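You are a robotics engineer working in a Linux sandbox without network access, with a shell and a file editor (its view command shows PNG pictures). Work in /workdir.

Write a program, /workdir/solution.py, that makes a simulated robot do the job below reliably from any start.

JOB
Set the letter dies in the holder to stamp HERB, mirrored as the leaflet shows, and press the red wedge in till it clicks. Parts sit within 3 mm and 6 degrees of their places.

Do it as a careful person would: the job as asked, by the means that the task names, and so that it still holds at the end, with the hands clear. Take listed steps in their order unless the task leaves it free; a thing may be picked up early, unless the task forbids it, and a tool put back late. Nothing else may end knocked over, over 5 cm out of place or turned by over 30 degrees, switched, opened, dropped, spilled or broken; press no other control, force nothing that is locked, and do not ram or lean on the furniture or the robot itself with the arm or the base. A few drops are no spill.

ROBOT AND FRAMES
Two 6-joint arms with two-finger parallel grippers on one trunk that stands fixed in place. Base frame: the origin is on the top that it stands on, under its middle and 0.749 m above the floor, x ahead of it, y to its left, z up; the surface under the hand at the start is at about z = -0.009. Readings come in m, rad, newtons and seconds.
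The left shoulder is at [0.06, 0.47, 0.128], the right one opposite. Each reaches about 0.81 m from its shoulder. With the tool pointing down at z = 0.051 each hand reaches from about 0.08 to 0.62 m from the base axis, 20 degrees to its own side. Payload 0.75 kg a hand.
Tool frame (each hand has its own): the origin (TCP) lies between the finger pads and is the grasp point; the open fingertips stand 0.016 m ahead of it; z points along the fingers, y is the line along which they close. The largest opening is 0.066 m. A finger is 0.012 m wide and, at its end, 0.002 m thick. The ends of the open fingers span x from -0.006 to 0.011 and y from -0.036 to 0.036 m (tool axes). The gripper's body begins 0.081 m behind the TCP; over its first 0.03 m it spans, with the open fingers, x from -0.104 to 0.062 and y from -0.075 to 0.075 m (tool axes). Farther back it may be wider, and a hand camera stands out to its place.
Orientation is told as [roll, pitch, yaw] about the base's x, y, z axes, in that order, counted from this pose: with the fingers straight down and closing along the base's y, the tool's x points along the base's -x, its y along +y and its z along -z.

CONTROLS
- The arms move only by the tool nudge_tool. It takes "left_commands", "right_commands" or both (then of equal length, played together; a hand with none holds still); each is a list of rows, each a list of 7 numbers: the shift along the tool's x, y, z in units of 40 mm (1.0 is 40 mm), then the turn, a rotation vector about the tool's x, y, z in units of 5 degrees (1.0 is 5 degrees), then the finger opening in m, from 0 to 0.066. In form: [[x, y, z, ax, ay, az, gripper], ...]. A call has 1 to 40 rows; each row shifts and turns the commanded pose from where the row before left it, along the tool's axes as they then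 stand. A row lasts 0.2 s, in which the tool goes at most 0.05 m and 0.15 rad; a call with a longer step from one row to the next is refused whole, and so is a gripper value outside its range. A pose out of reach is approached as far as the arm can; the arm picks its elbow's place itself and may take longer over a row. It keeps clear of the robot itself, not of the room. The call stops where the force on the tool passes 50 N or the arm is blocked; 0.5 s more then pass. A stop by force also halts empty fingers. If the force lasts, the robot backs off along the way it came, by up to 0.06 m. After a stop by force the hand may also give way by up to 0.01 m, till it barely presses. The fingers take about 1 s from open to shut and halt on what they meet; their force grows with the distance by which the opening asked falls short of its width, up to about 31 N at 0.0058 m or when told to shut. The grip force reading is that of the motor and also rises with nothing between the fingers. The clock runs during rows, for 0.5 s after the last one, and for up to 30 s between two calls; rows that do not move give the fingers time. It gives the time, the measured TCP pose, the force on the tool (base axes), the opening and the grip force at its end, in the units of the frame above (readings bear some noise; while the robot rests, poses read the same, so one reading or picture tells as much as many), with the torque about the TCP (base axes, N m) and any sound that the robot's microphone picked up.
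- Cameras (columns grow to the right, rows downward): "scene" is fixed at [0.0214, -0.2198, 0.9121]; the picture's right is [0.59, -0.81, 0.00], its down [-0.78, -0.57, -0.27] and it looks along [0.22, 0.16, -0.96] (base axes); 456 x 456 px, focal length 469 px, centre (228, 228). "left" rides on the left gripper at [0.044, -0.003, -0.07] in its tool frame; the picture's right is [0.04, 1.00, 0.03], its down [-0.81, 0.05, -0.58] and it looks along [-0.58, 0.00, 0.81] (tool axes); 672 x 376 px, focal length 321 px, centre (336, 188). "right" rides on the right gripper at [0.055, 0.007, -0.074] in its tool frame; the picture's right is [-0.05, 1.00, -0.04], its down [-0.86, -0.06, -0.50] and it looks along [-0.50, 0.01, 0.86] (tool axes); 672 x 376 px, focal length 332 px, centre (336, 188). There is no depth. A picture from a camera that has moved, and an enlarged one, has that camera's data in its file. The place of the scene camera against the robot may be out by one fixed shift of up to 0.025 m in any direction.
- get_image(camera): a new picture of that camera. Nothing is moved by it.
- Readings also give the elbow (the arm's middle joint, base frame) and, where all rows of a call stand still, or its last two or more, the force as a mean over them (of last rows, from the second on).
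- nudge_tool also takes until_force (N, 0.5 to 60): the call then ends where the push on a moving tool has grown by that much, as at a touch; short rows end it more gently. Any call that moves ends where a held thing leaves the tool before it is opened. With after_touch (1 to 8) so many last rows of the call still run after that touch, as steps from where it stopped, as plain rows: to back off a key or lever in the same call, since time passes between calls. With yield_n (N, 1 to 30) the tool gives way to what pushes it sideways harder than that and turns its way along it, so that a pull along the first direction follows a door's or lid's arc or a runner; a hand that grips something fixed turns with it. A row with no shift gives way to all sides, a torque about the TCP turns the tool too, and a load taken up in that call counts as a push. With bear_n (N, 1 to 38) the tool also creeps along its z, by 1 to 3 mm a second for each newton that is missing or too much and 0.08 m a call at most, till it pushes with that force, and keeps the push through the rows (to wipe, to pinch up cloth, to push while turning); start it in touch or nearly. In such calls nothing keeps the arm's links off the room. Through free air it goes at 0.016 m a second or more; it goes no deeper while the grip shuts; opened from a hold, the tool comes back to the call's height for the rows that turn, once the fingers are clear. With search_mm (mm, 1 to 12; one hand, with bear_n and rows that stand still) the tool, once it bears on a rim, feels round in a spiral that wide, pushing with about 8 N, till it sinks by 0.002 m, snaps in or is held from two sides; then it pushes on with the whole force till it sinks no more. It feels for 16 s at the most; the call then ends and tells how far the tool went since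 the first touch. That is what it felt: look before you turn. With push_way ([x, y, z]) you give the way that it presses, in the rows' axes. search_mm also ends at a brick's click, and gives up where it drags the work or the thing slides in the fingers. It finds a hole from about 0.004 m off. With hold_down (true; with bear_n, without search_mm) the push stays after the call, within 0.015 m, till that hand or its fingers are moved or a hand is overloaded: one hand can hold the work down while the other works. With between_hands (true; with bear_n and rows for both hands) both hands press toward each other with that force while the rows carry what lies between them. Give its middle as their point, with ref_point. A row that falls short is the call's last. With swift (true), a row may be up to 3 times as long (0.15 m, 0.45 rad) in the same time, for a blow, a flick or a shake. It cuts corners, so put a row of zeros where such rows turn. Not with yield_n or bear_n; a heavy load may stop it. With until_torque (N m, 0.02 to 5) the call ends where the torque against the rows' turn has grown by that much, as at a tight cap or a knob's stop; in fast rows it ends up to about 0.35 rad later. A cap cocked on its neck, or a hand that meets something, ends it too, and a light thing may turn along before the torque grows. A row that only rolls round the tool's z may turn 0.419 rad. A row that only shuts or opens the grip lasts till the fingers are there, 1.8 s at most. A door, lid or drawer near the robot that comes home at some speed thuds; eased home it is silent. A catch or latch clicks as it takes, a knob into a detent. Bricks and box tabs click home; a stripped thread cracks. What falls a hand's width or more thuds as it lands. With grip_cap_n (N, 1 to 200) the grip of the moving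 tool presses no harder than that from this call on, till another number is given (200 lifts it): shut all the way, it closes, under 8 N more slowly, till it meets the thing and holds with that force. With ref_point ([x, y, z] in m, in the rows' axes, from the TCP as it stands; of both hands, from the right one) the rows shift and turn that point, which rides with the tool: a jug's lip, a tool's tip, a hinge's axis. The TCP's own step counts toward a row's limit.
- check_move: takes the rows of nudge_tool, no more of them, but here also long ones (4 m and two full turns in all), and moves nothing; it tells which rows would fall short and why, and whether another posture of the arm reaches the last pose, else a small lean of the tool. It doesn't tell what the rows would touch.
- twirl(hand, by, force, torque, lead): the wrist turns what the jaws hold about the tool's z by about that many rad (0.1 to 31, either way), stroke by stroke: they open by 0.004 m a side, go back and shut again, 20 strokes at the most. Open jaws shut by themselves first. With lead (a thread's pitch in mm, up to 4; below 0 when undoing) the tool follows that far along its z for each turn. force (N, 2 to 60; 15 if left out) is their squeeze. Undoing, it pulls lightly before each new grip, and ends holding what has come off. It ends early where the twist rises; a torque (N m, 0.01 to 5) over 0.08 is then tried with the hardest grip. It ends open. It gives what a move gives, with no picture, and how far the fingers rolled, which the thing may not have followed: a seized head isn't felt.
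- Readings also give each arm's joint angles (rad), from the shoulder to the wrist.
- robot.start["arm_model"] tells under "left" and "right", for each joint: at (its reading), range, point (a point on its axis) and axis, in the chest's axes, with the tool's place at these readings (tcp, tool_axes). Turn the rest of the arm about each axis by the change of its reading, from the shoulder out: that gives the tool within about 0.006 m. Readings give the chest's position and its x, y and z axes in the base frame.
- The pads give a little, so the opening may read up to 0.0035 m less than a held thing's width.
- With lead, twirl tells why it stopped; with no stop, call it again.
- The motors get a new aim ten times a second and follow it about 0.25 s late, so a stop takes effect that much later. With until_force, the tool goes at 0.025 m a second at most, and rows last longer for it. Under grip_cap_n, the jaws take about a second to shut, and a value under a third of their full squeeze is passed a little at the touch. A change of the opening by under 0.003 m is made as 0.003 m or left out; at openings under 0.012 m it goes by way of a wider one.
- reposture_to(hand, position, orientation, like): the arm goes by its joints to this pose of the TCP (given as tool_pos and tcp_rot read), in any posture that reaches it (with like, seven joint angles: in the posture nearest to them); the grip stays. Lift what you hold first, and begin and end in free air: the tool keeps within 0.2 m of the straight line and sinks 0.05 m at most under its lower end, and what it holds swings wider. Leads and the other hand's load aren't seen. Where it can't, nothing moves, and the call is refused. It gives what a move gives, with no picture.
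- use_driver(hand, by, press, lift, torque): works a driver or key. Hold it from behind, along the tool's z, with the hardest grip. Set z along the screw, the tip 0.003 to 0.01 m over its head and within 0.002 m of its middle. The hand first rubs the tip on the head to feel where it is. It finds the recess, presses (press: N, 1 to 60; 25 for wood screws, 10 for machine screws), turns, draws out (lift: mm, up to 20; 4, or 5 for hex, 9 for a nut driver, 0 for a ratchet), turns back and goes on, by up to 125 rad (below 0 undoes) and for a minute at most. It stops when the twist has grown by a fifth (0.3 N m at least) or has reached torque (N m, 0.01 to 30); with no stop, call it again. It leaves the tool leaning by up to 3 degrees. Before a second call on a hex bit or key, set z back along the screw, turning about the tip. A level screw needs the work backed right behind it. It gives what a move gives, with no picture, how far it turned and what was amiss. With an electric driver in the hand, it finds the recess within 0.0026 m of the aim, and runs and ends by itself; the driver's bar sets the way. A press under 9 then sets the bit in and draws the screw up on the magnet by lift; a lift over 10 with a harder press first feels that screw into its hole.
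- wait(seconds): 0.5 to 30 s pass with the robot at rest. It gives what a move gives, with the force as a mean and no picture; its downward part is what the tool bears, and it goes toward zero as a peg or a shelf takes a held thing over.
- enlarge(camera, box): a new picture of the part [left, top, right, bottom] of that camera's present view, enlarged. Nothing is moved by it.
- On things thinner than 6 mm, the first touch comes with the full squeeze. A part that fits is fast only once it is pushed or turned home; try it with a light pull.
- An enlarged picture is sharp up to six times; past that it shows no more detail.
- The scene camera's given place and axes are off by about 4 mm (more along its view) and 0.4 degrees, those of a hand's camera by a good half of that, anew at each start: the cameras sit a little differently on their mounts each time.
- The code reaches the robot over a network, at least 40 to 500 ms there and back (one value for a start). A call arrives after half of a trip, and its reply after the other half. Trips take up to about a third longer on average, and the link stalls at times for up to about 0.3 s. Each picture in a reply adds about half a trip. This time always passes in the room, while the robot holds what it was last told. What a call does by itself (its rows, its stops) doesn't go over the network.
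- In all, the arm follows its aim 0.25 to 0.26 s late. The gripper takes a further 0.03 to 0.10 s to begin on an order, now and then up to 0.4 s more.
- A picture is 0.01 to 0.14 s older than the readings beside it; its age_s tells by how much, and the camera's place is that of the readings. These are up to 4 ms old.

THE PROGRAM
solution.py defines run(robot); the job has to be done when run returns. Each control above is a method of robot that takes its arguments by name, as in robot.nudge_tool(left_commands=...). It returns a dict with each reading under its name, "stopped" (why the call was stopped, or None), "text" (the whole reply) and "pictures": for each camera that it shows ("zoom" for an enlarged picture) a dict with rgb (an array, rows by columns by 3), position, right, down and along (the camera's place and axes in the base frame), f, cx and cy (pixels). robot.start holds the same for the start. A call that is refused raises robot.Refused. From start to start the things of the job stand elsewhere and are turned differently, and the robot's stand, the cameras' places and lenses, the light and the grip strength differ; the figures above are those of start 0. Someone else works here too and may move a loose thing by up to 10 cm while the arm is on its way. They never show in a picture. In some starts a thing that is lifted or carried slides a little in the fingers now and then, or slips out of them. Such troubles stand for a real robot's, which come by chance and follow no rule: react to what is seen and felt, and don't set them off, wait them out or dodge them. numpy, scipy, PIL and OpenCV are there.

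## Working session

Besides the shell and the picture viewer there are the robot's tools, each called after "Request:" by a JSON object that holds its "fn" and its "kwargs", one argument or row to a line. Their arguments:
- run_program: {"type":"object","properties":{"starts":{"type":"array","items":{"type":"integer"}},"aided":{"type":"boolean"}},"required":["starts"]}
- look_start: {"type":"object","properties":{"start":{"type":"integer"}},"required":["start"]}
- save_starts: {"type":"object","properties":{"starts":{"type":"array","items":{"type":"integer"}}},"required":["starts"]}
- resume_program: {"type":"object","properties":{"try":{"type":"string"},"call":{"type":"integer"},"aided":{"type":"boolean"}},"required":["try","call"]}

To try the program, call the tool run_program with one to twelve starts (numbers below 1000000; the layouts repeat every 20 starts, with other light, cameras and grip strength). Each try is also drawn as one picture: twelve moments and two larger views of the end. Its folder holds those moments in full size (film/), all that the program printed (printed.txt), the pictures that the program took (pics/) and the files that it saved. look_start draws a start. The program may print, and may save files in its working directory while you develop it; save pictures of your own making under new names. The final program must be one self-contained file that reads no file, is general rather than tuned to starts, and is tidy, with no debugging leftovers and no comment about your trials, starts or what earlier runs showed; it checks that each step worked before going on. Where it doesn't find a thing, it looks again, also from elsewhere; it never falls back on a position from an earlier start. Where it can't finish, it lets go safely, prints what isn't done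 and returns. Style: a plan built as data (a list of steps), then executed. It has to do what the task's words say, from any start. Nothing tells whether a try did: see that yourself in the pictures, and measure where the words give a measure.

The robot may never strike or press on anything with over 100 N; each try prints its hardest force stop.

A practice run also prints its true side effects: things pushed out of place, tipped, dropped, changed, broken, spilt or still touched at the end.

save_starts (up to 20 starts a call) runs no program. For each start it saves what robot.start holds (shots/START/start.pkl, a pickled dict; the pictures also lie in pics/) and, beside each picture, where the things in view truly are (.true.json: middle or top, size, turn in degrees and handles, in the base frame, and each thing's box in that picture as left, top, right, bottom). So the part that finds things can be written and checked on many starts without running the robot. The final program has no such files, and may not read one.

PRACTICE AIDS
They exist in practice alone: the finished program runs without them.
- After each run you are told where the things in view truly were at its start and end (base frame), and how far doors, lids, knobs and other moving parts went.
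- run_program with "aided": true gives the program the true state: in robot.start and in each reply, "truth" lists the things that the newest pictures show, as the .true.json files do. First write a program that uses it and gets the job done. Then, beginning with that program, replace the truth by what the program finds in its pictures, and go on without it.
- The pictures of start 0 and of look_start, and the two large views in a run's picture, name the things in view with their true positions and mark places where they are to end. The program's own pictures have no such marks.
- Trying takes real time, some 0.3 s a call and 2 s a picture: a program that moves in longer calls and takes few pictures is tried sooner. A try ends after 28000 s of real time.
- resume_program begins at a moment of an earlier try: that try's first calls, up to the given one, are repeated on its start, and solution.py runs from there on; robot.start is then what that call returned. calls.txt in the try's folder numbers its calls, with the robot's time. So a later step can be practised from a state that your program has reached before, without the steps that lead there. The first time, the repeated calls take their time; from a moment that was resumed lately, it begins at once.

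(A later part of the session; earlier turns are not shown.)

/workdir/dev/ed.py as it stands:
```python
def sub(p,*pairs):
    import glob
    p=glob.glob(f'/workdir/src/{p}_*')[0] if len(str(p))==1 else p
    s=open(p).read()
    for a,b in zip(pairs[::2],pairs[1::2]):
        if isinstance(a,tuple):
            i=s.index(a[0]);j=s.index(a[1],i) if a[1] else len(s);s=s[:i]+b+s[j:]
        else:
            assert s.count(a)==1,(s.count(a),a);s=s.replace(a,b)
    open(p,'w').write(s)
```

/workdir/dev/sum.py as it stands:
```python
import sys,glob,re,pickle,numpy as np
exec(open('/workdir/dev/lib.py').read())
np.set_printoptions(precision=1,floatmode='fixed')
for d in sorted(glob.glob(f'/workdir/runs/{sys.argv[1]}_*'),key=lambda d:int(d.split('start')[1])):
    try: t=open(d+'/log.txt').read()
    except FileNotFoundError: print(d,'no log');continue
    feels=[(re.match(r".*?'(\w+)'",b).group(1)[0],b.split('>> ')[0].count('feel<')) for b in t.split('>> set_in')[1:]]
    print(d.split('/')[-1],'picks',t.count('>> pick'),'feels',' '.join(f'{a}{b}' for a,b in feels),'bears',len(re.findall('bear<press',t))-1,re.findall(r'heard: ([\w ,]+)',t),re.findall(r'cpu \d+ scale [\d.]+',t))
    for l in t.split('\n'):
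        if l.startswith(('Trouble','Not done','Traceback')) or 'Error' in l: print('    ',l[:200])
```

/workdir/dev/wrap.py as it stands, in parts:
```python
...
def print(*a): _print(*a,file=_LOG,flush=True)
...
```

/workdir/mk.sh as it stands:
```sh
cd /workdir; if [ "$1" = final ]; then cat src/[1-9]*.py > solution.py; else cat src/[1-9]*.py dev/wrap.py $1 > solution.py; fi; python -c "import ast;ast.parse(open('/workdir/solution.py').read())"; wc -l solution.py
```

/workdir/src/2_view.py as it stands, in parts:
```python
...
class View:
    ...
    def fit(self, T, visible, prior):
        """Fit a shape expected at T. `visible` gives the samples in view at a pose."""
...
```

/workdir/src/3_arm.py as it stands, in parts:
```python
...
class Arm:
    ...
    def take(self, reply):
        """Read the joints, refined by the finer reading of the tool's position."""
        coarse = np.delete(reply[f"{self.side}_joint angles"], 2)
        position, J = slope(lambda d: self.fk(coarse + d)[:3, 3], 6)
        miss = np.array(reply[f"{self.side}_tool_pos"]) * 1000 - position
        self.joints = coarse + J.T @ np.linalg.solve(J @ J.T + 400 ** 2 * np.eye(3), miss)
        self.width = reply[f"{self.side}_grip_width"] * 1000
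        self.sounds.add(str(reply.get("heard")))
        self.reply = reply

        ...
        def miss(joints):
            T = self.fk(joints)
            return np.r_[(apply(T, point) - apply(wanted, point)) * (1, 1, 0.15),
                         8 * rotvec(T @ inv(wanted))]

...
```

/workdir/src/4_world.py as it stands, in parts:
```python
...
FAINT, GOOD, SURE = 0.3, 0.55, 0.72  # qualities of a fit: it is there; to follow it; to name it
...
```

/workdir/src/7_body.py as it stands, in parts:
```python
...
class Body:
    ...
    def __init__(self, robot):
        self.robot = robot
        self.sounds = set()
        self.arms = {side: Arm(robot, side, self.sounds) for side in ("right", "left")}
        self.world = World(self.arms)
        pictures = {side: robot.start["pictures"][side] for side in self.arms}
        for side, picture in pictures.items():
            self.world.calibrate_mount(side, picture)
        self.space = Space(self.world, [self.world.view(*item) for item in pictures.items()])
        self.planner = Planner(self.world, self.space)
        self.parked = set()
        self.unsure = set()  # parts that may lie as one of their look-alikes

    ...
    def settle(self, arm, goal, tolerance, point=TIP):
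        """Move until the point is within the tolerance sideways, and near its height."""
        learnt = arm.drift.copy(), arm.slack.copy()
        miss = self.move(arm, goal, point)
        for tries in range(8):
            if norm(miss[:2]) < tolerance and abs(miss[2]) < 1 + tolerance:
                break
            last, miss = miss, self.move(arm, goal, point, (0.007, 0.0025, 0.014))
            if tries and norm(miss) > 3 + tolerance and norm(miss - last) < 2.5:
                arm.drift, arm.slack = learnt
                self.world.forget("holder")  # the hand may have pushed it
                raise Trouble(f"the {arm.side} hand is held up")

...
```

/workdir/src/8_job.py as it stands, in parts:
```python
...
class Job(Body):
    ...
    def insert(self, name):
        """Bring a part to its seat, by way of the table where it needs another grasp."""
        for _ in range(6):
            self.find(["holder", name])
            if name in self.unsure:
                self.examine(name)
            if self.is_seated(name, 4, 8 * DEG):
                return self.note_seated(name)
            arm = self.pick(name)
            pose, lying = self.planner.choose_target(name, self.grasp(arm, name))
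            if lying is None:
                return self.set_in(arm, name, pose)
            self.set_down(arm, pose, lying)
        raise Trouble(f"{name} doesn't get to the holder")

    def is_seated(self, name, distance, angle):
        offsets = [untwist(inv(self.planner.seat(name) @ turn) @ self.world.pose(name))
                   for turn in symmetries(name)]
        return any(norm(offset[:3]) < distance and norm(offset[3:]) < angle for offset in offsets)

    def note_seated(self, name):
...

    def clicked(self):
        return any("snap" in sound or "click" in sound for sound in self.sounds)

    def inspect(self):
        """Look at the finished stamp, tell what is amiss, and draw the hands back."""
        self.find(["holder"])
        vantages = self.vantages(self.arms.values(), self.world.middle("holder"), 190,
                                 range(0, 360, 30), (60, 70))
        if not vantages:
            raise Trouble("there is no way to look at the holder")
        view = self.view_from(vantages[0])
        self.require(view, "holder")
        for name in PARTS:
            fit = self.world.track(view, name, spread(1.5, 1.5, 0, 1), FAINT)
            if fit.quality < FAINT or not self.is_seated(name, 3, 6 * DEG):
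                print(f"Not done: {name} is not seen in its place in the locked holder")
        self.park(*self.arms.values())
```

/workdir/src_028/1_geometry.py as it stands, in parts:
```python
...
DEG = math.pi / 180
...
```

```bash
cd /workdir && python dev/sum.py 029 | cut -c1-260; grep -n -A32 '>> press' runs/029_start119/log.txt | cut -c1-150
```

```text
029_start110 picks 7 feels B6 R6 E6 H6 w5 bears 2 ['snap'] ['cpu 34 scale 0.946']
029_start111 picks 8 feels B6 R6 E6 H6 w13 bears 2 ['snap'] ['cpu 46 scale 0.971']
     Trouble: the left arm stopped: stopped in row 8 (left hand): the held thing left the tool; the commanded pose is now the measured one
029_start119 picks 8 feels B6 R6 E6 H6 w5 bears 1 ['snap', 'pop'] ['cpu 47 scale 0.917']
     Trouble: the right arm stopped: stopped in row 19 (right hand): the held thing left the tool; the commanded pose is now the measured one
029_start122 picks 9 feels B6 R6 E6 H6 w5 bears 3 ['snap'] ['cpu 52 scale 0.958']
     Trouble: wedge is not where it should be
029_start123 picks 6 feels B6 R6 E6 H6 w5 bears 6 ['snap'] ['cpu 32 scale 1.015']
029_start124 picks 13 feels B0 B0 B6 R6 E6 H6 w7 bears 3 ['thud', 'snap'] ['cpu 86 scale 0.995']
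     Trouble: the right arm stopped: stopped in row 7 (right hand): the held thing left the tool; the commanded pose is now the measured one
     Trouble: the right arm stopped: stopped in row 1 (right hand): the held thing left the tool; the commanded pose is now the measured one
     Trouble: the right arm stopped: stopped in row 8 (right hand): the held thing left the tool; the commanded pose is now the measured one
     Trouble: the right hand is held up
     Trouble: the right arm stopped: stopped in row 14 (right hand): the held thing left the tool; the commanded pose is now the measured one
029_start125 picks 6 feels B6 R8 E6 H6 w5 bears 1 ['snap'] ['cpu 36 scale 1.041']
029_start126 picks 6 feels B6 R8 E6 H6 w5 bears 1 ['snap'] ['cpu 30 scale 1.028']
029_start127 picks 7 feels B6 R6 E6 H6 w5 bears 6 ['snap'] ['cpu 37 scale 0.995']
029_start128 picks 6 feels B6 R6 E6 H6 w7 bears 2 ['snap'] ['cpu 34 scale 0.953']
029_start129 picks 6 feels B6 R8 E7 H6 w5 bears 2 ['snap'] ['cpu 28 scale 1.032']
     Trouble: R is not where it should be
029_start130 picks 6 feels B6 R6 E6 H6 w5 bears 4 ['snap'] ['cpu 31 scale 0.946']
     Not done: wedge is not seen in its place in the locked holder
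351:>> press ['wedge']
352-234 r travel<press 7 F [1.4 1.2 3.2] w66.0   [283.9 -87.5  61.0] 
353-   235 fit r holder 0.87 [-0.5 -0.3 -0.1  0.1 -0.1  0.1] 
354-   235 fit r H 0.90 [-0.2 -0.0 -0.2 -0.1 -0.1 -0.2] rel[-1.0  0.3 -0.0 -0.1 -0.1 -0.2]
355-   235 fit r E 0.91 [-0.1  0.0 -0.1  0.0  0.0  0.0] rel[-0.9 -0.3 -0.0 -0.1  0.2 -0.0]
356-   235 fit r R 0.91 [ 0.0 -0.0  0.0 -0.0  0.1  0.0] rel[-0.7 -0.3  0.0 -0.2 -0.1 -0.1]
357-   235 fit r B 0.90 [-0.0 -0.0 -0.0 -0.0  0.1 -0.0] rel[-0.5 -0.1  0.0 -0.1  0.1 -0.3]
358-   235 fit r wedge 0.85 [-0.9 -0.1 -0.3 -0.2 -0.1 -0.4] rel[ 1.5 -0.1  3.3 -0.1  0.1 -1.5]
359-   235 fit r wedge 0.86 [-0.0 -0.1  0.2 -0.2 -0.0 -0.2] rel[ 1.4 -0.1  3.4 -0.2  0.1 -1.6]
360-236 r grip<press 4 F [1.3 0.3 2.2] w3.2   [284.2 -88.5  59.2] 
361-237 r settle<press 6 F [1.1 2.5 3.2] w3.2   [284.8 -86.7  38.4] 
362-238 r settle<press 4 F [ 0.8  1.3 -0.5] w3.2   [284.4 -84.3  38.0] 
363-239 r press<perform 3 F [-0.6 -2.3  2.0] w3.2   [285.3 -84.0  35.1] 
364-240 r bear<press 2 F [2.2 1.9 3.0] w3.2   [285.2 -83.9  33.9] 
365-241 r bear<press 4 F [-3.6 -4.9 -3.0] w3.2   [283.7 -85.4  34.2] 
366-242 r press<perform 9 F [-0.9 -0.2 -5.2] w3.2   [282.9 -85.2  62.9] 
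367-243 r grip<press 4 F [ 1.2  3.5 -2.3] w65.6   [283.6 -83.8  64.9] 
368->> inspect []
369-244 r travel<view_from 14 F [ 0.2 -2.1 -5.3] w65.6   [261.4 -89.9  88.1] 
370-   245 fit r holder 0.88 [-0.3  0.3  0.0  0.3 -0.1  0.1] 
371-   245 fit r B 0.88 [-0.1 -0.1  0.0 -0.1  0.0 -0.0] rel[-0.5 -0.1  0.0 -0.2  0.1 -0.3]
372-   245 fit r R 0.85 [-0.1 -0.1  0.0 -0.1  0.0 -0.0] rel[-0.7 -0.3  0.0 -0.2 -0.0 -0.2]
373-   245 fit r E 0.89 [-0.1  0.0 -0.1 -0.1  0.0  0.0] rel[-1.0 -0.3 -0.0 -0.1  0.2  0.0]
374-   245 fit r H 0.85 [-0.0 -0.0  0.1 -0.1  0.1  0.1] rel[-1.0  0.3 -0.0 -0.1 -0.0 -0.1]
375-   245 fit r wedge 0.83 [ 0.6 -0.1  2.6  0.0  0.0  0.1] rel[0.4 0.0 2.1 0.0 0.0 0.1]
376-246 r travel<park 21 F [ 2.3  1.7 -1.8] w65.6   [ 277.3 -471.3  208.9] 
377-cpu 47 scale 0.917 [array([-0.5,  0.0, -0.0,  0.7,  0.8,  2.0]), array([-0.6,  0.2, -0.1,  1.7,  0.1, -0.1])]
```

```bash
cd /workdir && for d in runs/029_*; do echo $d; grep 'TEXT' $d/log.txt | cut -c1-170; done
```

```text
runs/029_start110
   TEXT 207 ['heard: snap']
runs/029_start111
   TEXT 121 ['stopped in row 8 (left hand): the held thing left the tool; the commanded pose is now the measured one']
   TEXT 258 ['heard: snap']
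runs/029_start119
   TEXT 154 ['stopped in row 19 (right hand): the held thing left the tool; the commanded pose is now the measured one']
   TEXT 230 ['heard: snap']
   TEXT 231 ['heard: pop']
runs/029_start122
   TEXT 258 ['heard: snap']
runs/029_start123
   TEXT 207 ['heard: snap']
runs/029_start124
   TEXT 37 ['stopped in row 7 (right hand): the held thing left the tool; the commanded pose is now the measured one']
   TEXT 60 ['stopped in row 1 (right hand): the held thing left the tool; the commanded pose is now the measured one']
   TEXT 79 ['stopped in row 8 (right hand): the held thing left the tool; the commanded pose is now the measured one']
   TEXT 275 ['heard: thud', 'stopped in row 14 (right hand): the held thing left the tool; the commanded pose is now the measured one']
   TEXT 373 ['heard: snap']
runs/029_start125
   TEXT 181 ['heard: snap']
runs/029_start126
   TEXT 196 ['heard: snap']
runs/029_start127
   TEXT 223 ['heard: snap']
runs/029_start128
   TEXT 198 ['heard: snap']
runs/029_start129
   TEXT 186 ['heard: snap']
runs/029_start130
   TEXT 188 ['heard: snap']
```

```bash
cd /workdir && sed -n '316,351p' runs/029_start119/log.txt | grep -v 'fit . [BREH] ' | cut -c1-150; echo; grep -A34 '>> press' runs/029_start130/log.txt | grep -v 'fit . [BRE] '| cut -c1-150; echo; grep -B22 -m1 'held up' runs/029_start124/log.txt | cut -c1-150; echo; for d in runs/029_* runs/028_* runs/020_*; do echo -n "${d:5} "; grep -A9 '>> press' $d/log.txt | grep 'fit . wedge' | tail -1 | sed 's/.*wedge \(....\).*rel/\1 /' | tr '\n' ' '; grep -A14 '>> inspect' $d/log.txt | grep 'fit . wedge' | tail -1 | sed 's/.*wedge \(....\).*rel/\1 /' | tr '\n' ' '; echo; done; grep -l 'pop' runs/*/log.txt
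```

```text
217 r settle<set_in 3 F [-0.6 -1.4  3.4] w17.2  ('wedge',) [ 5.0  0.4 35.6 -8.3  0.1  0.1] 
218 r settle<set_in 3 F [-2.9 -2.8  0.8] w17.2  ('wedge',) [ 5.3 -2.0 32.7 -9.0 -0.1  0.1] 
219 r settle<set_in 5 F [0.9 0.9 3.3] w17.2  ('wedge',) [ 3.6 -3.7 17.3 -8.9 -0.2  0.2] 
   220 fit r holder 0.91 [ 0.2 -0.2 -0.1  0.1 -0.1  0.3] 
221 r settle<set_in 3 F [-3.8 -5.4  0.8] w17.2  ('wedge',) [ 2.0 -3.8 13.8 -9.0  0.1  0.2] 
222 r settle<set_in 4 F [ 5.3  5.5 -3.1] w17.2  ('wedge',) [-0.3 -0.3 18.3 -8.0  0.8 -0.3] 
223 r settle<set_in 4 F [-1.7 -4.1  1.4] w17.2  ('wedge',) [ 0.7 -1.7 14.2 -8.5  0.5 -0.1] 
224 r feel<set_in 4 F [ 4.6  5.6 -2.1] w17.2  ('wedge',) [-1.4 -2.0 15.6 -8.5  1.0  0.1] 
225 r feel<set_in 5 F [-0.5 -0.6  1.7] w17.2  ('wedge',) [-1.2 -1.1  9.2 -8.8  0.9  0.1] 
226 r feel<set_in 4 F [0.0 0.7 0.4] w17.2  ('wedge',) [-1.4  0.6  9.0 -8.4  1.0  0.0] 
227 r feel<set_in 4 F [-4.1 -3.2  5.8] w17.2  ('wedge',) [-1.1 -0.4  3.7 -8.9  0.6  0.0] 
228 r feel<set_in 10 F [5.4 5.0 2.0] w17.2  ('wedge',) [-0.1  0.5  0.7 -0.3  0.2 -0.1] 
   229 fit r holder 0.83 [ 0.8 -0.1  0.4 -0.1 -0.2 -0.0] 
   TEXT 230 ['heard: snap']
230 r bear<let_go 3 F [ 1.9  3.0 -1.9] w17.2  ('wedge',) [-0.6  0.8  0.7 -0.1  0.4  0.0] 
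   TEXT 231 ['heard: pop']
231 r grip<let_go 4 F [0.0 0.2 0.6] w30.4  ('wedge',) [-0.9  0.3  1.3 -0.3  0.6  0.1] 
232 r set_in<insert 10 F [-0.3  0.9 -4.5] w30.4   [286.0 -94.7  68.2] 
   233 fit r holder 0.87 [-0.6  0.2  0.3  0.1 -0.0 -0.1] 
   233 fit r wedge 0.89 [ 2.0 -0.0  3.6 -0.1  0.1 -0.8] rel[ 1.5 -0.0  2.8 -0.0  0.1 -0.8]
   233 fit r wedge 0.90 [ 0.9 -0.1  1.2 -0.1  0.0 -0.3] rel[ 2.2 -0.1  3.7 -0.0  0.1 -1.1]
>> press ['wedge']

>> press ['wedge']
180 r travel<press 7 F [0.4 1.1 3.5] w66.0   [ 253.7 -120.7   55.8] 
   181 fit r holder 0.88 [-0.5  0.2  0.1  0.2  0.1  0.1] 
   181 fit r H 0.92 [-0.2 -0.0 -0.3 -0.0 -0.1 -0.0] rel[-0.7  0.2  0.0 -0.1 -0.2 -0.2]
   181 fit r wedge 0.89 [-0.2 -0.1  0.6 -0.0 -0.1  0.2] rel[ 1.3  0.0  2.6 -0.1 -0.0 -0.2]
   181 fit r wedge 0.89 [ 0.1 -0.0  0.6 -0.0 -0.1  0.1] rel[ 1.3 -0.0  2.9 -0.1 -0.1 -0.1]
182 r grip<press 4 F [2.0 0.2 3.0] w3.2   [ 254.6 -120.8   56.0] 
183 r settle<press 6 F [0.0 1.2 4.0] w3.2   [ 254.2 -119.9   35.2] 
184 r press<perform 3 F [-0.6 -3.9  2.5] w3.2   [ 253.7 -119.6   30.0] 
185 r bear<press 3 F [-0.3  0.8  2.9] w3.2   [ 253.5 -119.4   30.0] 
186 r bear<press 4 F [-1.8  0.0 10.1] w3.2   [ 253.2 -119.6   29.7] 
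187 r bear<press 4 F [ 0.9  3.2 16.2] w3.2   [ 253.5 -119.6   29.6] 
   TEXT 188 ['heard: snap']
188 r bear<press 4 F [ 1.4  2.2 20.9] w3.2   [ 253.8 -119.8   28.8] 
189 r bear<press 10 F [ 0.6  1.1 -1.8] w3.2   [ 253.7 -119.6   28.6] 
190 r press<perform 8 F [-0.6 -0.1 -4.6] w3.2   [ 253.9 -118.7   57.1] 
191 r grip<press 4 F [-2.5 -4.0 -1.0] w66.0   [ 253.4 -119.9   57.3] 
>> inspect []
192 r travel<view_from 6 F [-3.2 -6.5 -2.6] w66.0   [ 253.3 -111.6   96.2] 
   193 fit r holder 0.87 [-0.5 -0.1 -0.3 -0.1  0.3 -0.1] 
   193 fit r H 0.80 [ 0.0 -0.0  0.8 -0.0  0.1  0.1] rel[-0.9  0.2  0.0 -0.1 -0.2 -0.1]
   193 fit r wedge 0.81 [ 1.0 -0.6  4.0 -0.1 -0.0 -1.1] rel[ 0.8 -0.5  3.2 -0.1  0.0 -1.0]
Not done: wedge is not seen in its place in the locked holder
194 r travel<park 19 F [-0.7  1.1 -4.6] w66.0   [ 274.6 -471.4  203.1] 
cpu 31 scale 0.946 [array([ 0.4, -0.3,  0.5, -0.3, -2.5, -0.4]), array([-1.3, -0.3, -0.1,  2.8,  0.4, -2.9])]

   245 fit r A 0.66 [ 1.8  0.3  0.7 -0.0  0.1 -0.1] 
   245 fit r S 0.64 [ 0.2 -0.2 -0.1 -0.0 -0.0 -0.0] 
   246 fit r wedge 0.94 [-0.9 -0.0 -0.6  0.2 -0.2 -0.2] 
>> pick ['wedge']
  = choose_grasp right y[0.0 0.0 1.0] z[-1.0 -0.0  0.0]
247 r travel<pick 14 F [-0.3  0.2  3.0] w36.9   [140.4 -86.7  44.3] 
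   249 fit r wedge 0.96 [ 1.4 -0.6  0.5 -0.2 -0.1  0.1] 
250 r settle<pick 7 F [0.4 2.0 3.8] w36.9   [140.4 -86.6  17.8] 
   251 fit r wedge 0.95 [-0.1 -0.2  0.3 -0.1 -0.1 -0.0] 
252 r settle<pick 6 F [0.9 1.7 3.0] w36.9   [139.0 -87.4  -1.9] 
253 r settle<pick 4 F [ 0.3  1.9 -0.8] w36.9   [139.4 -88.4  -2.1] 
254 r grip<pick 4 F [0.0 1.1 0.3] w23.4   [140.4 -88.5  -2.0] 
255 r pick<insert 8 F [ 0.0 -0.4 -5.9] w23.4  ('wedge',) [-116.9  -92.5   18.3   -1.8  -89.9   -1.9] 
   256 fit r wedge 0.92 [-1.2  0.4 -0.6 -0.2 -0.1  0.8] rel[-116.3  -92.2   17.2   -2.5  -90.0   -1.5]
  = choose_target table [340.5  -6.1  -1.9] up[1.0 0.0 0.0]
>> set_down []
257 r travel<set_down 15 F [1.0 1.1 3.2] w23.4  ('wedge',) [-57.3 114.6  25.6  14.9 -89.5  14.9] 
   258 fit r A -0.65 [-2.4  0.2  4.0  0.1  0.6  0.1] 
   258 fit r S 0.86 [-0.0  0.6  0.6 -0.0 -0.1 -0.0] 
259 r settle<set_down 7 F [0.8 2.0 2.6] w23.4  ('wedge',) [-60.1 112.1  -3.8  15.1 -89.3  15.2] 
260 r settle<set_down 3 F [ -7.3 -12.4   1.3] w23.4  ('wedge',) [-59.9 111.3  -7.3  14.7 -89.4  15.9] 
261 r settle<set_down 5 F [-0.8 -0.3 -4.3] w23.4  ('wedge',) [-61.6 111.4  -7.1  15.0 -88.9  16.0] 
!! TROUBLE in set_down the right hand is held up

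029_start110 0.91 [ 1.4 -0.0  2.9  0.0 -0.1 -0.4] 0.91 [ 0.5 -0.1  2.3  0.0 -0.0 -0.4] 
029_start111 0.90 [ 1.3 -0.5  2.7  0.1  0.0 -0.0] 0.65 [-0.2  0.0  0.3  0.0 -0.0  0.3] 
029_start119 0.86 [ 1.4 -0.1  3.4 -0.2  0.1 -1.6] 0.83 [0.4 0.0 2.1 0.0 0.0 0.1] 
029_start122 0.92 [ 1.3 -0.1  3.2 -0.0  0.1  0.2] 0.89 [ 1.0  0.0  2.4 -0.0  0.0 -0.1] 
029_start123 0.88 [ 1.5 -0.0  3.5 -0.1 -0.0 -0.3] 0.87 [ 0.4 -0.1  0.8  0.0  0.0  0.3] 
029_start124 0.90 [ 0.2 -0.3  3.0 -0.0 -0.1  0.5] 0.92 [ 0.1 -0.5  1.1  0.0 -0.0  0.6] 
029_start125 0.37 [ 0.1  0.1  0.9 -0.1  0.0  0.4] 0.87 [-0.4 -0.0  0.7 -0.0 -0.0  0.1] 
029_start126 0.88 [ 1.5 -0.3  3.1 -0.1 -0.1 -0.4] 0.75 [ 0.5 -0.2  0.9  0.0  0.0  0.4] 
029_start127 0.82 [-0.3 -0.1  2.0 -0.0  0.0 -1.6] 0.76 [0.3 0.0 0.6 0.0 0.0 0.3] 
029_start128 0.88 [ 1.6 -0.1  3.5 -0.1 -0.0 -0.2] 0.81 [ 0.4 -0.1  0.8 -0.0  0.0 -0.7] 
029_start129 0.86 [ 1.4 -0.1  2.9 -0.1 -0.0 -0.9] 0.80 [0.4 0.2 0.2 0.0 0.0 0.4] 
029_start130 0.89 [ 1.3 -0.0  2.9 -0.1 -0.1 -0.1] 0.81 [ 0.8 -0.5  3.2 -0.1  0.0 -1.0] 
028_start110 
028_start111 
028_start112 0.90 [ 0.7  0.0  2.3 -0.0  0.0 -0.6] 0.78 [ 0.3  0.0  0.4  0.0  0.0 -0.4] 
028_start113 0.87 [ 1.7 -0.3  3.1  0.0 -0.0  0.4] 0.88 [ 0.9  0.2  1.8 -0.0 -0.0  0.5] 
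028_start114 0.94 [ 0.3 -0.4  1.8  0.0  0.1  1.0] 0.85 [ 0.5 -0.6  1.2  0.0  0.0  2.0] 
028_start115 0.84 [ 0.2 -0.2  2.4 -0.1  0.0  0.9] 0.79 [ 0.1 -0.1  0.9 -0.0  0.0  0.2] 
028_start116 0.89 [ 0.7 -0.1  2.6 -0.0  0.1 -1.0] 0.84 [-0.2  0.4  0.0  0.1  0.0 -1.0] 
028_start117 0.92 [ 1.1  0.4  2.5 -0.0 -0.1  0.2] 0.87 [-0.0  0.2  0.1  0.0  0.0  0.8] 
028_start118 0.36 [-0.0 -0.0  1.4 -0.0  0.0  0.2] 0.60 [ 0.0  0.3 -0.8  0.0  0.0  0.8] 
028_start119 0.90 [ 1.4 -0.3  1.9 -0.1  0.0 -1.1] 0.83 [ 0.5 -0.3  1.0  0.0  0.0  0.7] 
028_start120 0.89 [ 1.1  0.2  2.4 -0.2 -0.1 -0.7] 0.78 [ 0.4  0.0  0.4  0.0  0.0 -0.8] 
028_start121 0.87 [ 1.0  0.1  3.4 -0.1 -0.0  0.9] 0.79 [ 0.1  0.3  0.1  0.1  0.0 -1.2] 
020_start31 0.89 [ 1.2 -0.3  2.9  0.0 -0.0 -0.4] 0.75 [ 1.1 -0.2  2.7  0.1  0.0 -1.3] 
020_start32 0.93 [ 0.5 -0.0  2.3 -0.0  0.1 -2.4] 0.70 [ 0.5 -0.1  2.3  0.0  0.0 -0.3] 
020_start33 0.84 [ 1.8 -0.4  4.0 -0.0 -0.1 -0.6] 0.83 [ 1.4  0.1  3.7  0.0 -0.1 -0.3] 
020_start34 0.81 [-0.0 -0.2  1.8 -0.0  0.0  0.2] 0.78 [-0.2 -0.4  1.9  0.0  0.0 -0.1] 
020_start35 0.92 [ 1.4 -0.3  3.1 -0.0  0.0  0.1] 0.86 [ 1.2 -0.4  2.8 -0.0  0.0 -0.5] 
020_start36 0.89 [ 1.2 -0.0  3.7 -0.2  0.1 -0.2] 0.70 [ 0.7 -0.2  2.8 -0.1  0.1 -0.9] 
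020_start37 0.88 [ 1.4  0.1  2.8 -0.1 -0.1 -0.0] 0.57 [-0.0  0.1  0.2 -0.1 -0.2  0.7] 
020_start38 0.78 [-0.1  0.2  1.6 -0.0  0.0 -1.1] 0.82 [-0.2  0.1  1.0 -0.0  0.0 -0.4] 
runs/029_start119/log.txt
```

```bash
cd /workdir && cat > /tmp/e.py <<'E'
exec(open('/workdir/dev/ed.py').read())
sub(3,'self.sounds.add(str(reply.get("heard")))','self.sounds.append(str(reply.get("heard")))')
sub(7,'self.sounds = set()','self.sounds = []',
'''            if tries and norm(miss) > 3 + tolerance and norm(miss - last) < 2.5:
''','''            short = math.hypot(*miss[:2], max(miss[2], 0))
            if tries and short > 3 + tolerance and norm(miss - last) < 2.5:
''')
sub(8,'''    def clicked(self):
        return any("snap" in sound or "click" in sound for sound in self.sounds)
''','''    def clicked(self):
        """Whether the wedge was heard to snap in, and not to pop out again."""
        heard = " ".join(self.sounds)
        return heard.count("snap") + heard.count("click") > heard.count("pop")
''','''            if fit.quality < FAINT or not self.is_seated(name, 3, 6 * DEG):
''','''            if fit.quality < FAINT or not self.is_seated(name, 5 if name == "wedge" else 3, 6):
''','self.is_seated(name, 4, 8 * DEG)','self.is_seated(name, 4, 8)',
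'def is_seated(self, name, distance, angle):','def is_seated(self, name, distance, degrees):',
'''        return any(norm(offset[:3]) < distance and norm(offset[3:]) < angle for offset in offsets)
''','''        return any(norm(off[:3]) < distance and norm(off[3:]) < degrees * DEG for off in offsets)
''')
E
python /tmp/e.py && sh mk.sh && awk 'length>100' src/*.py; grep -n 'identify A 0.[789]\|fit . A' runs/029_start124/log.txt | cut -c1-100 | head -30; python - <<'E'
import pickle
L=pickle.load(open('/workdir/runs/029_start119/data.pkl','rb'))
for n in (229,230,231): print(L['calls'][n-1][0],repr(L['calls'][n-1][2].get('heard')),list(L['calls'][n-1][2])[:4])
E
```

```text
1676 solution.py
11:  = identify A 0.94 [285.7 177.7] up[0.0 0.0 1.0]
20:   17 fit s A 0.93 [-19.5  28.3 -29.1  -0.2  -0.5  -1.6] 
31:   19 fit r A 0.55 [ 0.5 -0.5  0.5 -0.0  0.1  0.1] 
77:   42 fit s A 0.49 [-1.0  1.2 -0.9  0.0  0.0  0.1] 
127:   66 fit r A 0.42 [-0.4  1.2  0.2 -0.0  0.1 -0.1] 
163:   85 fit l A 0.72 [-0.9  0.1  0.5  0.0  0.0  0.0] 
191:   101 fit r A 0.82 [ 0.1 -0.5 -1.3 -0.1 -0.1  0.0] 
381:   245 fit r A 0.66 [ 1.8  0.3  0.7 -0.0  0.1 -0.1] 
398:   258 fit r A -0.65 [-2.4  0.2  4.0  0.1  0.6  0.1] 
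436:   282 fit s A 0.50 [-0.7  0.8 -0.9  0.0  0.0  0.1] 
446:   290 fit r A 0.39 [ 0.2  0.7 -0.4 -0.0  0.0 -0.1] 
471:   309 fit r A 0.83 [ 0.3  0.3 -0.0  0.0 -0.0  0.1] 
get_image None ['stopped', 'text', 'taken', 'pictures']
nudge_tool 'snap' ['stopped', 'text', 'time_s', 'left_tool_pos']
nudge_tool 'pop' ['stopped', 'text', 'time_s', 'left_tool_pos']
```

Request:
{"fn": "run_program", "kwargs": {
  "starts": [119,131,132,133,134,135,136,137,138,139,140,141]
}}

```text
start 119: the program ran to its end; ended at 509 s after 269 calls; force stops 0; side effects: none; picture: runs/030_start119/film.png
truly, at the start (base frame, m): letter b die middle [0.41, 0.102, 0.01], turned -136.0 degrees; letter r die middle [0.41, -0.043, 0.01], turned -46.0 degrees; letter e die middle [0.235, 0.124, 0.01], turned 77.0 degrees; letter h die middle [0.163, -0.082, 0.01], turned -164.0 degrees; locking wedge middle [0.386, -0.013, 0.004], turned -127.0 degrees; letter l die middle [0.223, -0.187, 0.011], turned -50.0 degrees; die holder middle [0.281, -0.047, 0.01], turned -84.0 degrees; letter a die middle [0.25, 0.175, 0.011], turned -148.0 degrees; letter s die middle [0.402, 0.196, 0.011], turned 128.0 degrees; leaflet middle [0.596, -0.032, 0.141], turned -102.0 degrees; herb soap bar middle [0.545, 0.295, 0.014], turned -98.0 degrees
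truly, at the end (base frame, m): letter b die middle [0.277, -0.015, 0.024], turned -84.0 degrees; letter r die middle [0.279, -0.031, 0.024], turned -84.0 degrees; letter e die middle [0.281, -0.047, 0.024], turned -84.0 degrees; letter h die middle [0.283, -0.063, 0.024], turned 96.0 degrees; locking wedge middle [0.284, -0.08, 0.023], turned 96.0 degrees; letter l die middle [0.223, -0.187, 0.011], turned -50.0 degrees; letter a die middle [0.25, 0.175, 0.011], turned -148.0 degrees; letter s die middle [0.402, 0.196, 0.011], turned 128.0 degrees; herb soap bar middle [0.545, 0.295, 0.014], turned -98.0 degrees

start 131: the program ran to its end; ended at 456 s after 211 calls; force stops 0; side effects: none; picture: runs/030_start131/film.png
truly, at the start (base frame, m): letter b die middle [0.138, 0.155, 0.007], turned -179.0 degrees; letter r die middle [0.283, -0.342, 0.007], turned 78.0 degrees; letter e die middle [0.198, -0.115, 0.007], turned -102.0 degrees; letter h die middle [0.103, 0.05, 0.007], turned -124.0 degrees; locking wedge middle [0.191, -0.002, 0.0], turned 17.0 degrees; die holder middle [0.281, -0.026, 0.006], turned -102.0 degrees; leaflet middle [0.482, -0.124, 0.13], turned -89.0 degrees; letter l die middle [0.317, -0.226, 0.008], turned -61.0 degrees; letter s die middle [0.272, 0.253, 0.008], turned 83.0 degrees; letter a die middle [0.168, 0.236, 0.007], turned -124.0 degrees; herb soap bar middle [0.439, 0.322, 0.011], turned -25.0 degrees
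truly, at the end (base frame, m): letter b die middle [0.288, 0.007, 0.022], turned -102.0 degrees; letter r die middle [0.284, -0.01, 0.022], turned -102.0 degrees; letter e die middle [0.281, -0.026, 0.022], turned -102.0 degrees; letter h die middle [0.277, -0.043, 0.022], turned -102.0 degrees; locking wedge middle [0.273, -0.061, 0.02], turned -102.0 degrees; herb soap bar middle [0.439, 0.322, 0.011], turned -25.0 degrees; letter s die middle [0.272, 0.253, 0.008], turned 83.0 degrees; letter l die middle [0.317, -0.226, 0.008], turned -61.0 degrees; letter a die middle [0.168, 0.236, 0.007], turned -124.0 degrees; leaflet middle [0.482, -0.124, 0.13], turned -89.0 degrees

start 132: the program ran to its end; ended at 365 s after 190 calls; force stops 0; side effects: none; picture: runs/030_start132/film.png
truly, at the start (base frame, m): letter b die middle [0.118, 0.007, 0.01], turned 145.0 degrees; letter r die middle [0.272, 0.015, 0.01], turned 93.0 degrees; letter e die middle [0.15, -0.132, 0.01], turned 94.0 degrees; letter h die middle [0.409, -0.027, 0.01], turned 116.0 degrees; locking wedge middle [0.45, -0.086, 0.004], turned -49.0 degrees; letter l die middle [0.35, -0.338, 0.012], turned -45.0 degrees; letter a die middle [0.298, 0.129, 0.01], turned -68.0 degrees; die holder middle [0.333, -0.095, 0.01], turned -87.0 degrees; letter s die middle [0.375, 0.149, 0.011], turned 128.0 degrees; leaflet middle [0.638, -0.129, 0.129], turned -72.0 degrees; herb soap bar middle [0.434, 0.309, 0.014], turned -26.0 degrees
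truly, at the end (base frame, m): letter b die middle [0.332, -0.062, 0.025], turned -86.0 degrees; letter r die middle [0.333, -0.079, 0.025], turned -86.0 degrees; letter e die middle [0.334, -0.096, 0.025], turned -86.0 degrees; letter h die middle [0.335, -0.113, 0.025], turned 94.0 degrees; locking wedge middle [0.336, -0.13, 0.024], turned -86.0 degrees; letter l die middle [0.35, -0.338, 0.012], turned -45.0 degrees; letter s die middle [0.375, 0.149, 0.011], turned 128.0 degrees; letter a die middle [0.298, 0.129, 0.01], turned -68.0 degrees; die holder middle [0.334, -0.095, 0.01], turned -86.0 degrees

start 133: the program ran to its end; ended at 455 s after 210 calls; force stops 0; side effects: none; picture: runs/030_start133/film.png
truly, at the start (base frame, m): letter b die middle [0.1, 0.106, 0.005], turned -166.0 degrees; letter r die middle [0.333, 0.082, 0.005], turned -70.0 degrees; letter e die middle [0.427, -0.082, 0.005], turned -95.0 degrees; letter h die middle [0.369, -0.184, 0.005], turned -92.0 degrees; locking wedge middle [0.128, -0.13, -0.002], turned 135.0 degrees; letter a die middle [0.289, 0.128, 0.006], turned -96.0 degrees; letter s die middle [0.388, 0.172, 0.005], turned 116.0 degrees; die holder middle [0.317, -0.067, 0.005], turned -127.0 degrees; letter l die middle [0.254, -0.293, 0.005], turned -82.0 degrees; leaflet middle [0.638, -0.112, 0.116], turned -98.0 degrees; herb soap bar middle [0.465, 0.297, 0.009], turned -67.0 degrees
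truly, at the end (base frame, m): letter b die middle [0.337, -0.04, 0.019], turned -126.0 degrees; letter r die middle [0.327, -0.054, 0.019], turned -126.0 degrees; letter e die middle [0.316, -0.067, 0.019], turned -126.0 degrees; letter h die middle [0.306, -0.081, 0.019], turned -126.0 degrees; locking wedge middle [0.296, -0.095, 0.018], turned -127.0 degrees; letter l die middle [0.254, -0.293, 0.005], turned -82.0 degrees; herb soap bar middle [0.465, 0.297, 0.009], turned -67.0 degrees; letter s die middle [0.388, 0.172, 0.005], turned 116.0 degrees; letter a die middle [0.289, 0.128, 0.006], turned -96.0 degrees

start 134: the program ran to its end; ended at 500 s after 236 calls; force stops 0; side effects: none; picture: runs/030_start134/film.png
truly, at the start (base frame, m): letter b die middle [0.091, -0.062, 0.01], turned 1.0 degrees; letter r die middle [0.304, -0.213, 0.01], turned -147.0 degrees; letter e die middle [0.143, 0.157, 0.01], turned 112.0 degrees; letter h die middle [0.17, 0.038, 0.01], turned 172.0 degrees; locking wedge middle [0.358, -0.285, 0.004], turned 44.0 degrees; leaflet middle [0.525, -0.065, 0.137], turned -95.0 degrees; die holder middle [0.279, -0.074, 0.01], turned -58.0 degrees; letter s die middle [0.276, 0.216, 0.011], turned 143.0 degrees; letter a die middle [0.167, 0.228, 0.012], turned -76.0 degrees; herb soap bar middle [0.469, 0.31, 0.014], turned -106.0 degrees; letter l die middle [0.198, -0.191, 0.011], turned -142.0 degrees
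truly, at the end (base frame, m): letter b die middle [0.263, -0.045, 0.025], turned -58.0 degrees; letter r die middle [0.271, -0.06, 0.025], turned -58.0 degrees; letter e die middle [0.281, -0.074, 0.025], turned -58.0 degrees; letter h die middle [0.29, -0.088, 0.025], turned 122.0 degrees; locking wedge middle [0.299, -0.103, 0.023], turned -59.0 degrees; herb soap bar middle [0.469, 0.31, 0.014], turned -106.0 degrees; letter s die middle [0.276, 0.216, 0.011], turned 143.0 degrees; letter a die middle [0.167, 0.228, 0.012], turned -76.0 degrees; letter l die middle [0.198, -0.191, 0.011], turned -142.0 degrees

start 135: the program ran to its end; ended at 413 s after 235 calls; force stops 0; side effects: none; picture: runs/030_start135/film.png
truly, at the start (base frame, m): letter b die middle [0.255, 0.086, 0.005], turned 139.0 degrees; letter r die middle [0.298, -0.074, 0.005], turned -150.0 degrees; letter e die middle [0.178, -0.188, 0.005], turned 111.0 degrees; letter h die middle [0.327, -0.009, 0.005], turned -20.0 degrees; locking wedge middle [0.093, -0.26, -0.002], turned 5.0 degrees; leaflet middle [0.493, -0.052, 0.122], turned -102.0 degrees; letter s die middle [0.367, 0.157, 0.005], turned 22.0 degrees; die holder middle [0.212, -0.048, 0.005], turned -98.0 degrees; letter a die middle [0.212, 0.222, 0.006], turned -104.0 degrees; herb soap bar middle [0.51, 0.235, 0.009], turned -120.0 degrees; letter l die middle [0.199, -0.238, 0.007], turned -68.0 degrees
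truly, at the end (base frame, m): letter b die middle [0.217, -0.015, 0.019], turned -99.0 degrees; letter r die middle [0.214, -0.031, 0.019], turned -99.0 degrees; letter e die middle [0.212, -0.047, 0.019], turned -99.0 degrees; letter h die middle [0.209, -0.064, 0.019], turned 81.0 degrees; locking wedge middle [0.206, -0.081, 0.018], turned -98.0 degrees; letter l die middle [0.199, -0.238, 0.007], turned -68.0 degrees; letter a die middle [0.212, 0.222, 0.006], turned -104.0 degrees; letter s die middle [0.367, 0.157, 0.005], turned 22.0 degrees; herb soap bar middle [0.51, 0.235, 0.009], turned -120.0 degrees

start 136: the program ran to its end; ended at 580 s after 274 calls; force stops 0; side effects: none; picture: runs/030_start136/film.png
truly, at the start (base frame, m): letter b die middle [0.448, -0.117, 0.01], turned -43.0 degrees; letter r die middle [0.142, -0.117, 0.01], turned 127.0 degrees; letter e die middle [0.263, -0.231, 0.01], turned -4.0 degrees; letter h die middle [0.344, -0.073, 0.01], turned -66.0 degrees; locking wedge middle [0.423, -0.257, 0.003], turned -170.0 degrees; die holder middle [0.272, -0.068, 0.009], turned -99.0 degrees; letter a die middle [0.295, 0.104, 0.01], turned -143.0 degrees; letter s die middle [0.404, 0.131, 0.011], turned 67.0 degrees; letter l die middle [0.229, -0.305, 0.01], turned -60.0 degrees; leaflet middle [0.585, -0.168, 0.132], turned -97.0 degrees; herb soap bar middle [0.531, 0.279, 0.014], turned -99.0 degrees
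truly, at the end (base frame, m): letter b die middle [0.277, -0.032, 0.025], turned -98.0 degrees; letter r die middle [0.275, -0.05, 0.025], turned -98.0 degrees; letter e die middle [0.272, -0.066, 0.025], turned -98.0 degrees; letter h die middle [0.27, -0.084, 0.025], turned -98.0 degrees; locking wedge middle [0.267, -0.102, 0.023], turned -97.0 degrees; letter l die middle [0.229, -0.305, 0.01], turned -60.0 degrees; herb soap bar middle [0.531, 0.279, 0.014], turned -99.0 degrees; letter s die middle [0.404, 0.131, 0.011], turned 67.0 degrees; letter a die middle [0.295, 0.104, 0.01], turned -143.0 degrees; leaflet middle [0.585, -0.168, 0.132], turned -97.0 degrees

start 137: the program ran to its end; ended at 386 s after 199 calls; force stops 0; side effects: none; picture: runs/030_start137/film.png
truly, at the start (base frame, m): letter b die middle [0.355, 0.027, 0.006], turned 3.0 degrees; letter r die middle [0.094, 0.217, 0.006], turned 172.0 degrees; letter e die middle [0.409, 0.17, 0.006], turned 21.0 degrees; letter h die middle [0.171, 0.039, 0.006], turned 0.0 degrees; locking wedge middle [0.328, -0.091, -0.001], turned -119.0 degrees; die holder middle [0.286, 0.027, 0.006], turned -88.0 degrees; letter s die middle [0.388, 0.239, 0.005], turned 115.0 degrees; herb soap bar middle [0.452, 0.31, 0.011], turned -138.0 degrees; letter l die middle [0.258, -0.256, 0.006], turned -40.0 degrees; letter a die middle [0.223, 0.313, 0.005], turned -142.0 degrees; leaflet middle [0.568, 0.004, 0.115], turned -89.0 degrees
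truly, at the end (base frame, m): letter b die middle [0.284, 0.064, 0.022], turned -87.0 degrees; letter r die middle [0.284, 0.045, 0.022], turned -88.0 degrees; letter e die middle [0.286, 0.027, 0.022], turned -88.0 degrees; letter h die middle [0.286, 0.008, 0.022], turned -88.0 degrees; locking wedge middle [0.287, -0.01, 0.021], turned -87.0 degrees; letter l die middle [0.258, -0.256, 0.006], turned -40.0 degrees

start 138: the program ran to its end; ended at 659 s after 306 calls; force stops 0; side effects: none; picture: runs/030_start138/film.png
truly, at the start (base frame, m): letter b die middle [0.435, 0.074, 0.008], turned -83.0 degrees; letter r die middle [0.302, -0.127, 0.008], turned -108.0 degrees; letter e die middle [0.258, 0.194, 0.008], turned 55.0 degrees; letter h die middle [0.33, 0.183, 0.008], turned -111.0 degrees; locking wedge middle [0.417, -0.209, 0.001], turned 18.0 degrees; die holder middle [0.335, 0.053, 0.008], turned -92.0 degrees; letter a die middle [0.273, 0.24, 0.009], turned -133.0 degrees; letter l die middle [0.352, -0.215, 0.009], turned -56.0 degrees; letter s die middle [0.373, 0.316, 0.009], turned 81.0 degrees; leaflet middle [0.607, -0.036, 0.131], turned -84.0 degrees; herb soap bar middle [0.44, 0.436, 0.012], turned -134.0 degrees
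truly, at the end (base frame, m): letter b die middle [0.337, 0.088, 0.024], turned -92.0 degrees; letter r die middle [0.336, 0.07, 0.024], turned -92.0 degrees; letter e die middle [0.335, 0.052, 0.024], turned -92.0 degrees; letter h die middle [0.335, 0.034, 0.024], turned 88.0 degrees; locking wedge middle [0.334, 0.016, 0.022], turned 89.0 degrees; herb soap bar middle [0.44, 0.436, 0.012], turned -134.0 degrees; letter s die middle [0.373, 0.316, 0.009], turned 81.0 degrees; letter a die middle [0.273, 0.24, 0.009], turned -133.0 degrees; letter l die middle [0.352, -0.215, 0.009], turned -56.0 degrees

start 139: the program ran to its end; ended at 419 s after 200 calls; force stops 0; side effects: none; picture: runs/030_start139/film.png
truly, at the start (base frame, m): letter b die middle [0.41, 0.102, 0.01], turned -136.0 degrees; letter r die middle [0.41, -0.043, 0.01], turned -46.0 degrees; letter e die middle [0.235, 0.124, 0.01], turned 77.0 degrees; letter h die middle [0.163, -0.082, 0.01], turned -164.0 degrees; locking wedge middle [0.386, -0.013, 0.004], turned -127.0 degrees; letter a die middle [0.25, 0.175, 0.011], turned -148.0 degrees; letter s die middle [0.402, 0.196, 0.011], turned 128.0 degrees; letter l die middle [0.223, -0.187, 0.011], turned -50.0 degrees; die holder middle [0.281, -0.047, 0.01], turned -84.0 degrees; leaflet middle [0.596, -0.032, 0.141], turned -102.0 degrees; herb soap bar middle [0.545, 0.295, 0.014], turned -98.0 degrees
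truly, at the end (base frame, m): letter b die middle [0.277, -0.014, 0.024], turned -83.0 degrees; letter r die middle [0.279, -0.031, 0.024], turned -83.0 degrees; letter e die middle [0.281, -0.047, 0.024], turned -83.0 degrees; letter h die middle [0.283, -0.063, 0.024], turned 97.0 degrees; locking wedge middle [0.285, -0.079, 0.023], turned -83.0 degrees; letter l die middle [0.223, -0.187, 0.011], turned -50.0 degrees; letter a die middle [0.25, 0.175, 0.011], turned -148.0 degrees; letter s die middle [0.402, 0.196, 0.011], turned 128.0 degrees; herb soap bar middle [0.545, 0.295, 0.014], turned -98.0 degrees

start 140: the program ran to its end; ended at 467 s after 246 calls; force stops 0; side effects: none; picture: runs/030_start140/film.png
truly, at the start (base frame, m): letter b die middle [0.391, -0.002, 0.004], turned 110.0 degrees; letter r die middle [0.343, -0.083, 0.004], turned -47.0 degrees; letter e die middle [0.17, -0.24, 0.004], turned 66.0 degrees; letter h die middle [0.282, 0.045, 0.004], turned 161.0 degrees; locking wedge middle [0.365, -0.189, -0.002], turned -29.0 degrees; die holder middle [0.272, -0.072, 0.004], turned -89.0 degrees; letter a die middle [0.24, 0.08, 0.005], turned -71.0 degrees; letter s die middle [0.374, 0.114, 0.006], turned 35.0 degrees; letter l die middle [0.278, -0.303, 0.005], turned -108.0 degrees; leaflet middle [0.583, -0.142, 0.13], turned -97.0 degrees; herb soap bar middle [0.468, 0.234, 0.008], turned -91.0 degrees
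truly, at the end (base frame, m): letter b die middle [0.273, -0.037, 0.018], turned -89.0 degrees; letter r die middle [0.273, -0.054, 0.018], turned -89.0 degrees; letter e die middle [0.273, -0.07, 0.018], turned -89.0 degrees; letter h die middle [0.273, -0.087, 0.018], turned -89.0 degrees; locking wedge middle [0.273, -0.104, 0.017], turned 90.0 degrees; letter l die middle [0.278, -0.303, 0.005], turned -108.0 degrees; herb soap bar middle [0.468, 0.234, 0.008], turned -91.0 degrees; letter s die middle [0.374, 0.114, 0.006], turned 35.0 degrees

start 141: the program ran to its end; ended at 507 s after 241 calls; force stops 0; side effects: none; picture: runs/030_start141/film.png
truly, at the start (base frame, m): letter b die middle [0.282, 0.154, 0.006], turned -93.0 degrees; letter r die middle [0.459, -0.047, 0.006], turned 162.0 degrees; letter e die middle [0.379, -0.171, 0.006], turned -81.0 degrees; letter h die middle [0.168, 0.001, 0.006], turned -169.0 degrees; locking wedge middle [0.414, 0.085, -0.001], turned -132.0 degrees; die holder middle [0.332, -0.02, 0.005], turned -105.0 degrees; letter l die middle [0.311, -0.249, 0.006], turned -108.0 degrees; letter a die middle [0.339, 0.191, 0.007], turned -56.0 degrees; letter s die middle [0.373, 0.256, 0.006], turned 117.0 degrees; herb soap bar middle [0.454, 0.298, 0.01], turned -106.0 degrees; leaflet middle [0.639, -0.077, 0.128], turned -90.0 degrees
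truly, at the end (base frame, m): letter r die middle [0.336, -0.004, 0.021], turned -105.0 degrees; letter e die middle [0.332, -0.02, 0.021], turned -105.0 degrees; letter h die middle [0.327, -0.037, 0.021], turned -105.0 degrees; locking wedge middle [0.323, -0.055, 0.019], turned 76.0 degrees; letter l die middle [0.311, -0.249, 0.006], turned -108.0 degrees
```

```bash
cd /workdir && python dev/sum.py 030 | cut -c1-150; grep -A9 '>> inspect' runs/030_start141/log.txt | cut -c1-130
```

```text
030_start119 picks 9 feels B0 B7 R6 E6 H6 w5 bears 1 ['snap'] ['cpu 46 scale 0.917']
     Trouble: the left arm stopped: stopped in row 6 (left hand): the held thing left the tool; the commanded pose is now the measured one
030_start131 picks 6 feels B6 R6 E6 H8 w5 bears 5 ['snap'] ['cpu 33 scale 0.969']
030_start132 picks 5 feels B6 R6 E7 H6 w5 bears 6 ['snap'] ['cpu 27 scale 0.961']
030_start133 picks 6 feels B9 R6 E6 H6 w5 bears 6 ['snap'] ['cpu 32 scale 0.936']
030_start134 picks 8 feels B8 R6 E6 H6 w5 bears 6 ['snap'] ['cpu 42 scale 0.944']
030_start135 picks 8 feels B6 R6 E6 H6 w5 bears 3 ['snap'] ['cpu 41 scale 0.938']
     Trouble: R is not where it should be
030_start136 picks 8 feels B8 B6 R6 E6 H6 w5 bears 2 ['snap'] ['cpu 57 scale 0.974']
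     Trouble: B is not where it should be
     Trouble: wedge is not where it should be
030_start137 picks 6 feels B6 R6 E6 H6 w5 bears 4 ['snap'] ['cpu 31 scale 1.052']
030_start138 picks 10 feels B6 R6 E6 H0 H6 w7 bears 1 ['snap'] ['cpu 79 scale 1.011']
     Trouble: B is not where it should be
     Trouble: B is not where it should be
     Trouble: the left arm stopped: stopped in row 5 (left hand): the held thing left the tool; the commanded pose is now the measured one
030_start139 picks 6 feels B6 R6 E6 H6 w5 bears 4 ['snap'] ['cpu 34 scale 0.922']
030_start140 picks 8 feels B8 R6 E6 H0 H6 w5 bears 2 ['snap'] ['cpu 39 scale 0.936']
     Trouble: the right arm stopped: stopped in row 18 (right hand): the held thing left the tool; the commanded pose is now the measured one
030_start141 picks 8 feels B6 R6 E6 H6 w5 bears 4 ['snap'] ['cpu 50 scale 0.979']
     Trouble: B is not where it should be
>> inspect []
239 r travel<view_from 7 F [ 2.6  3.1 -3.3] w65.8   [312.6 -59.4  80.8] 
   240 fit r holder 0.87 [ 0.1  0.2  0.1 -0.0  0.1  0.0] 
   240 fit r B 0.93 [ 0.1  0.1  0.0 -0.1  0.0 -0.0] rel[-0.8  0.1  0.0 -0.2  0.2 -0.0]
   240 fit r R 0.92 [-0.0  0.1  0.0 -0.0  0.0  0.1] rel[-0.9 -0.1 -0.0 -0.1  0.0  0.1]
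   240 fit r E 0.94 [-0.0  0.1 -0.1  0.1  0.0 -0.1] rel[-1.0 -0.2 -0.1  0.0 -0.1  0.2]
   240 fit r H 0.92 [-0.2  0.0  0.1 -0.0 -0.0 -0.1] rel[-0.7 -0.3  0.0 -0.1 -0.2 -0.2]
   240 fit r wedge 0.85 [ 0.3  0.2 -0.1  0.2  0.0 -0.6] rel[ 0.2  0.2 -0.1  0.1  0.0 -0.6]
241 r travel<park 21 F [ 2.2  1.7 -3.1] w65.8   [ 273.3 -469.8  205.1] 
cpu 50 scale 0.979 [array([-0.5,  0.2, -0.2,  0.9,  0.7, -7.4]), array([ 2.3,  0.3,  0.0, -4.9, -1.8, -2.0])]
```

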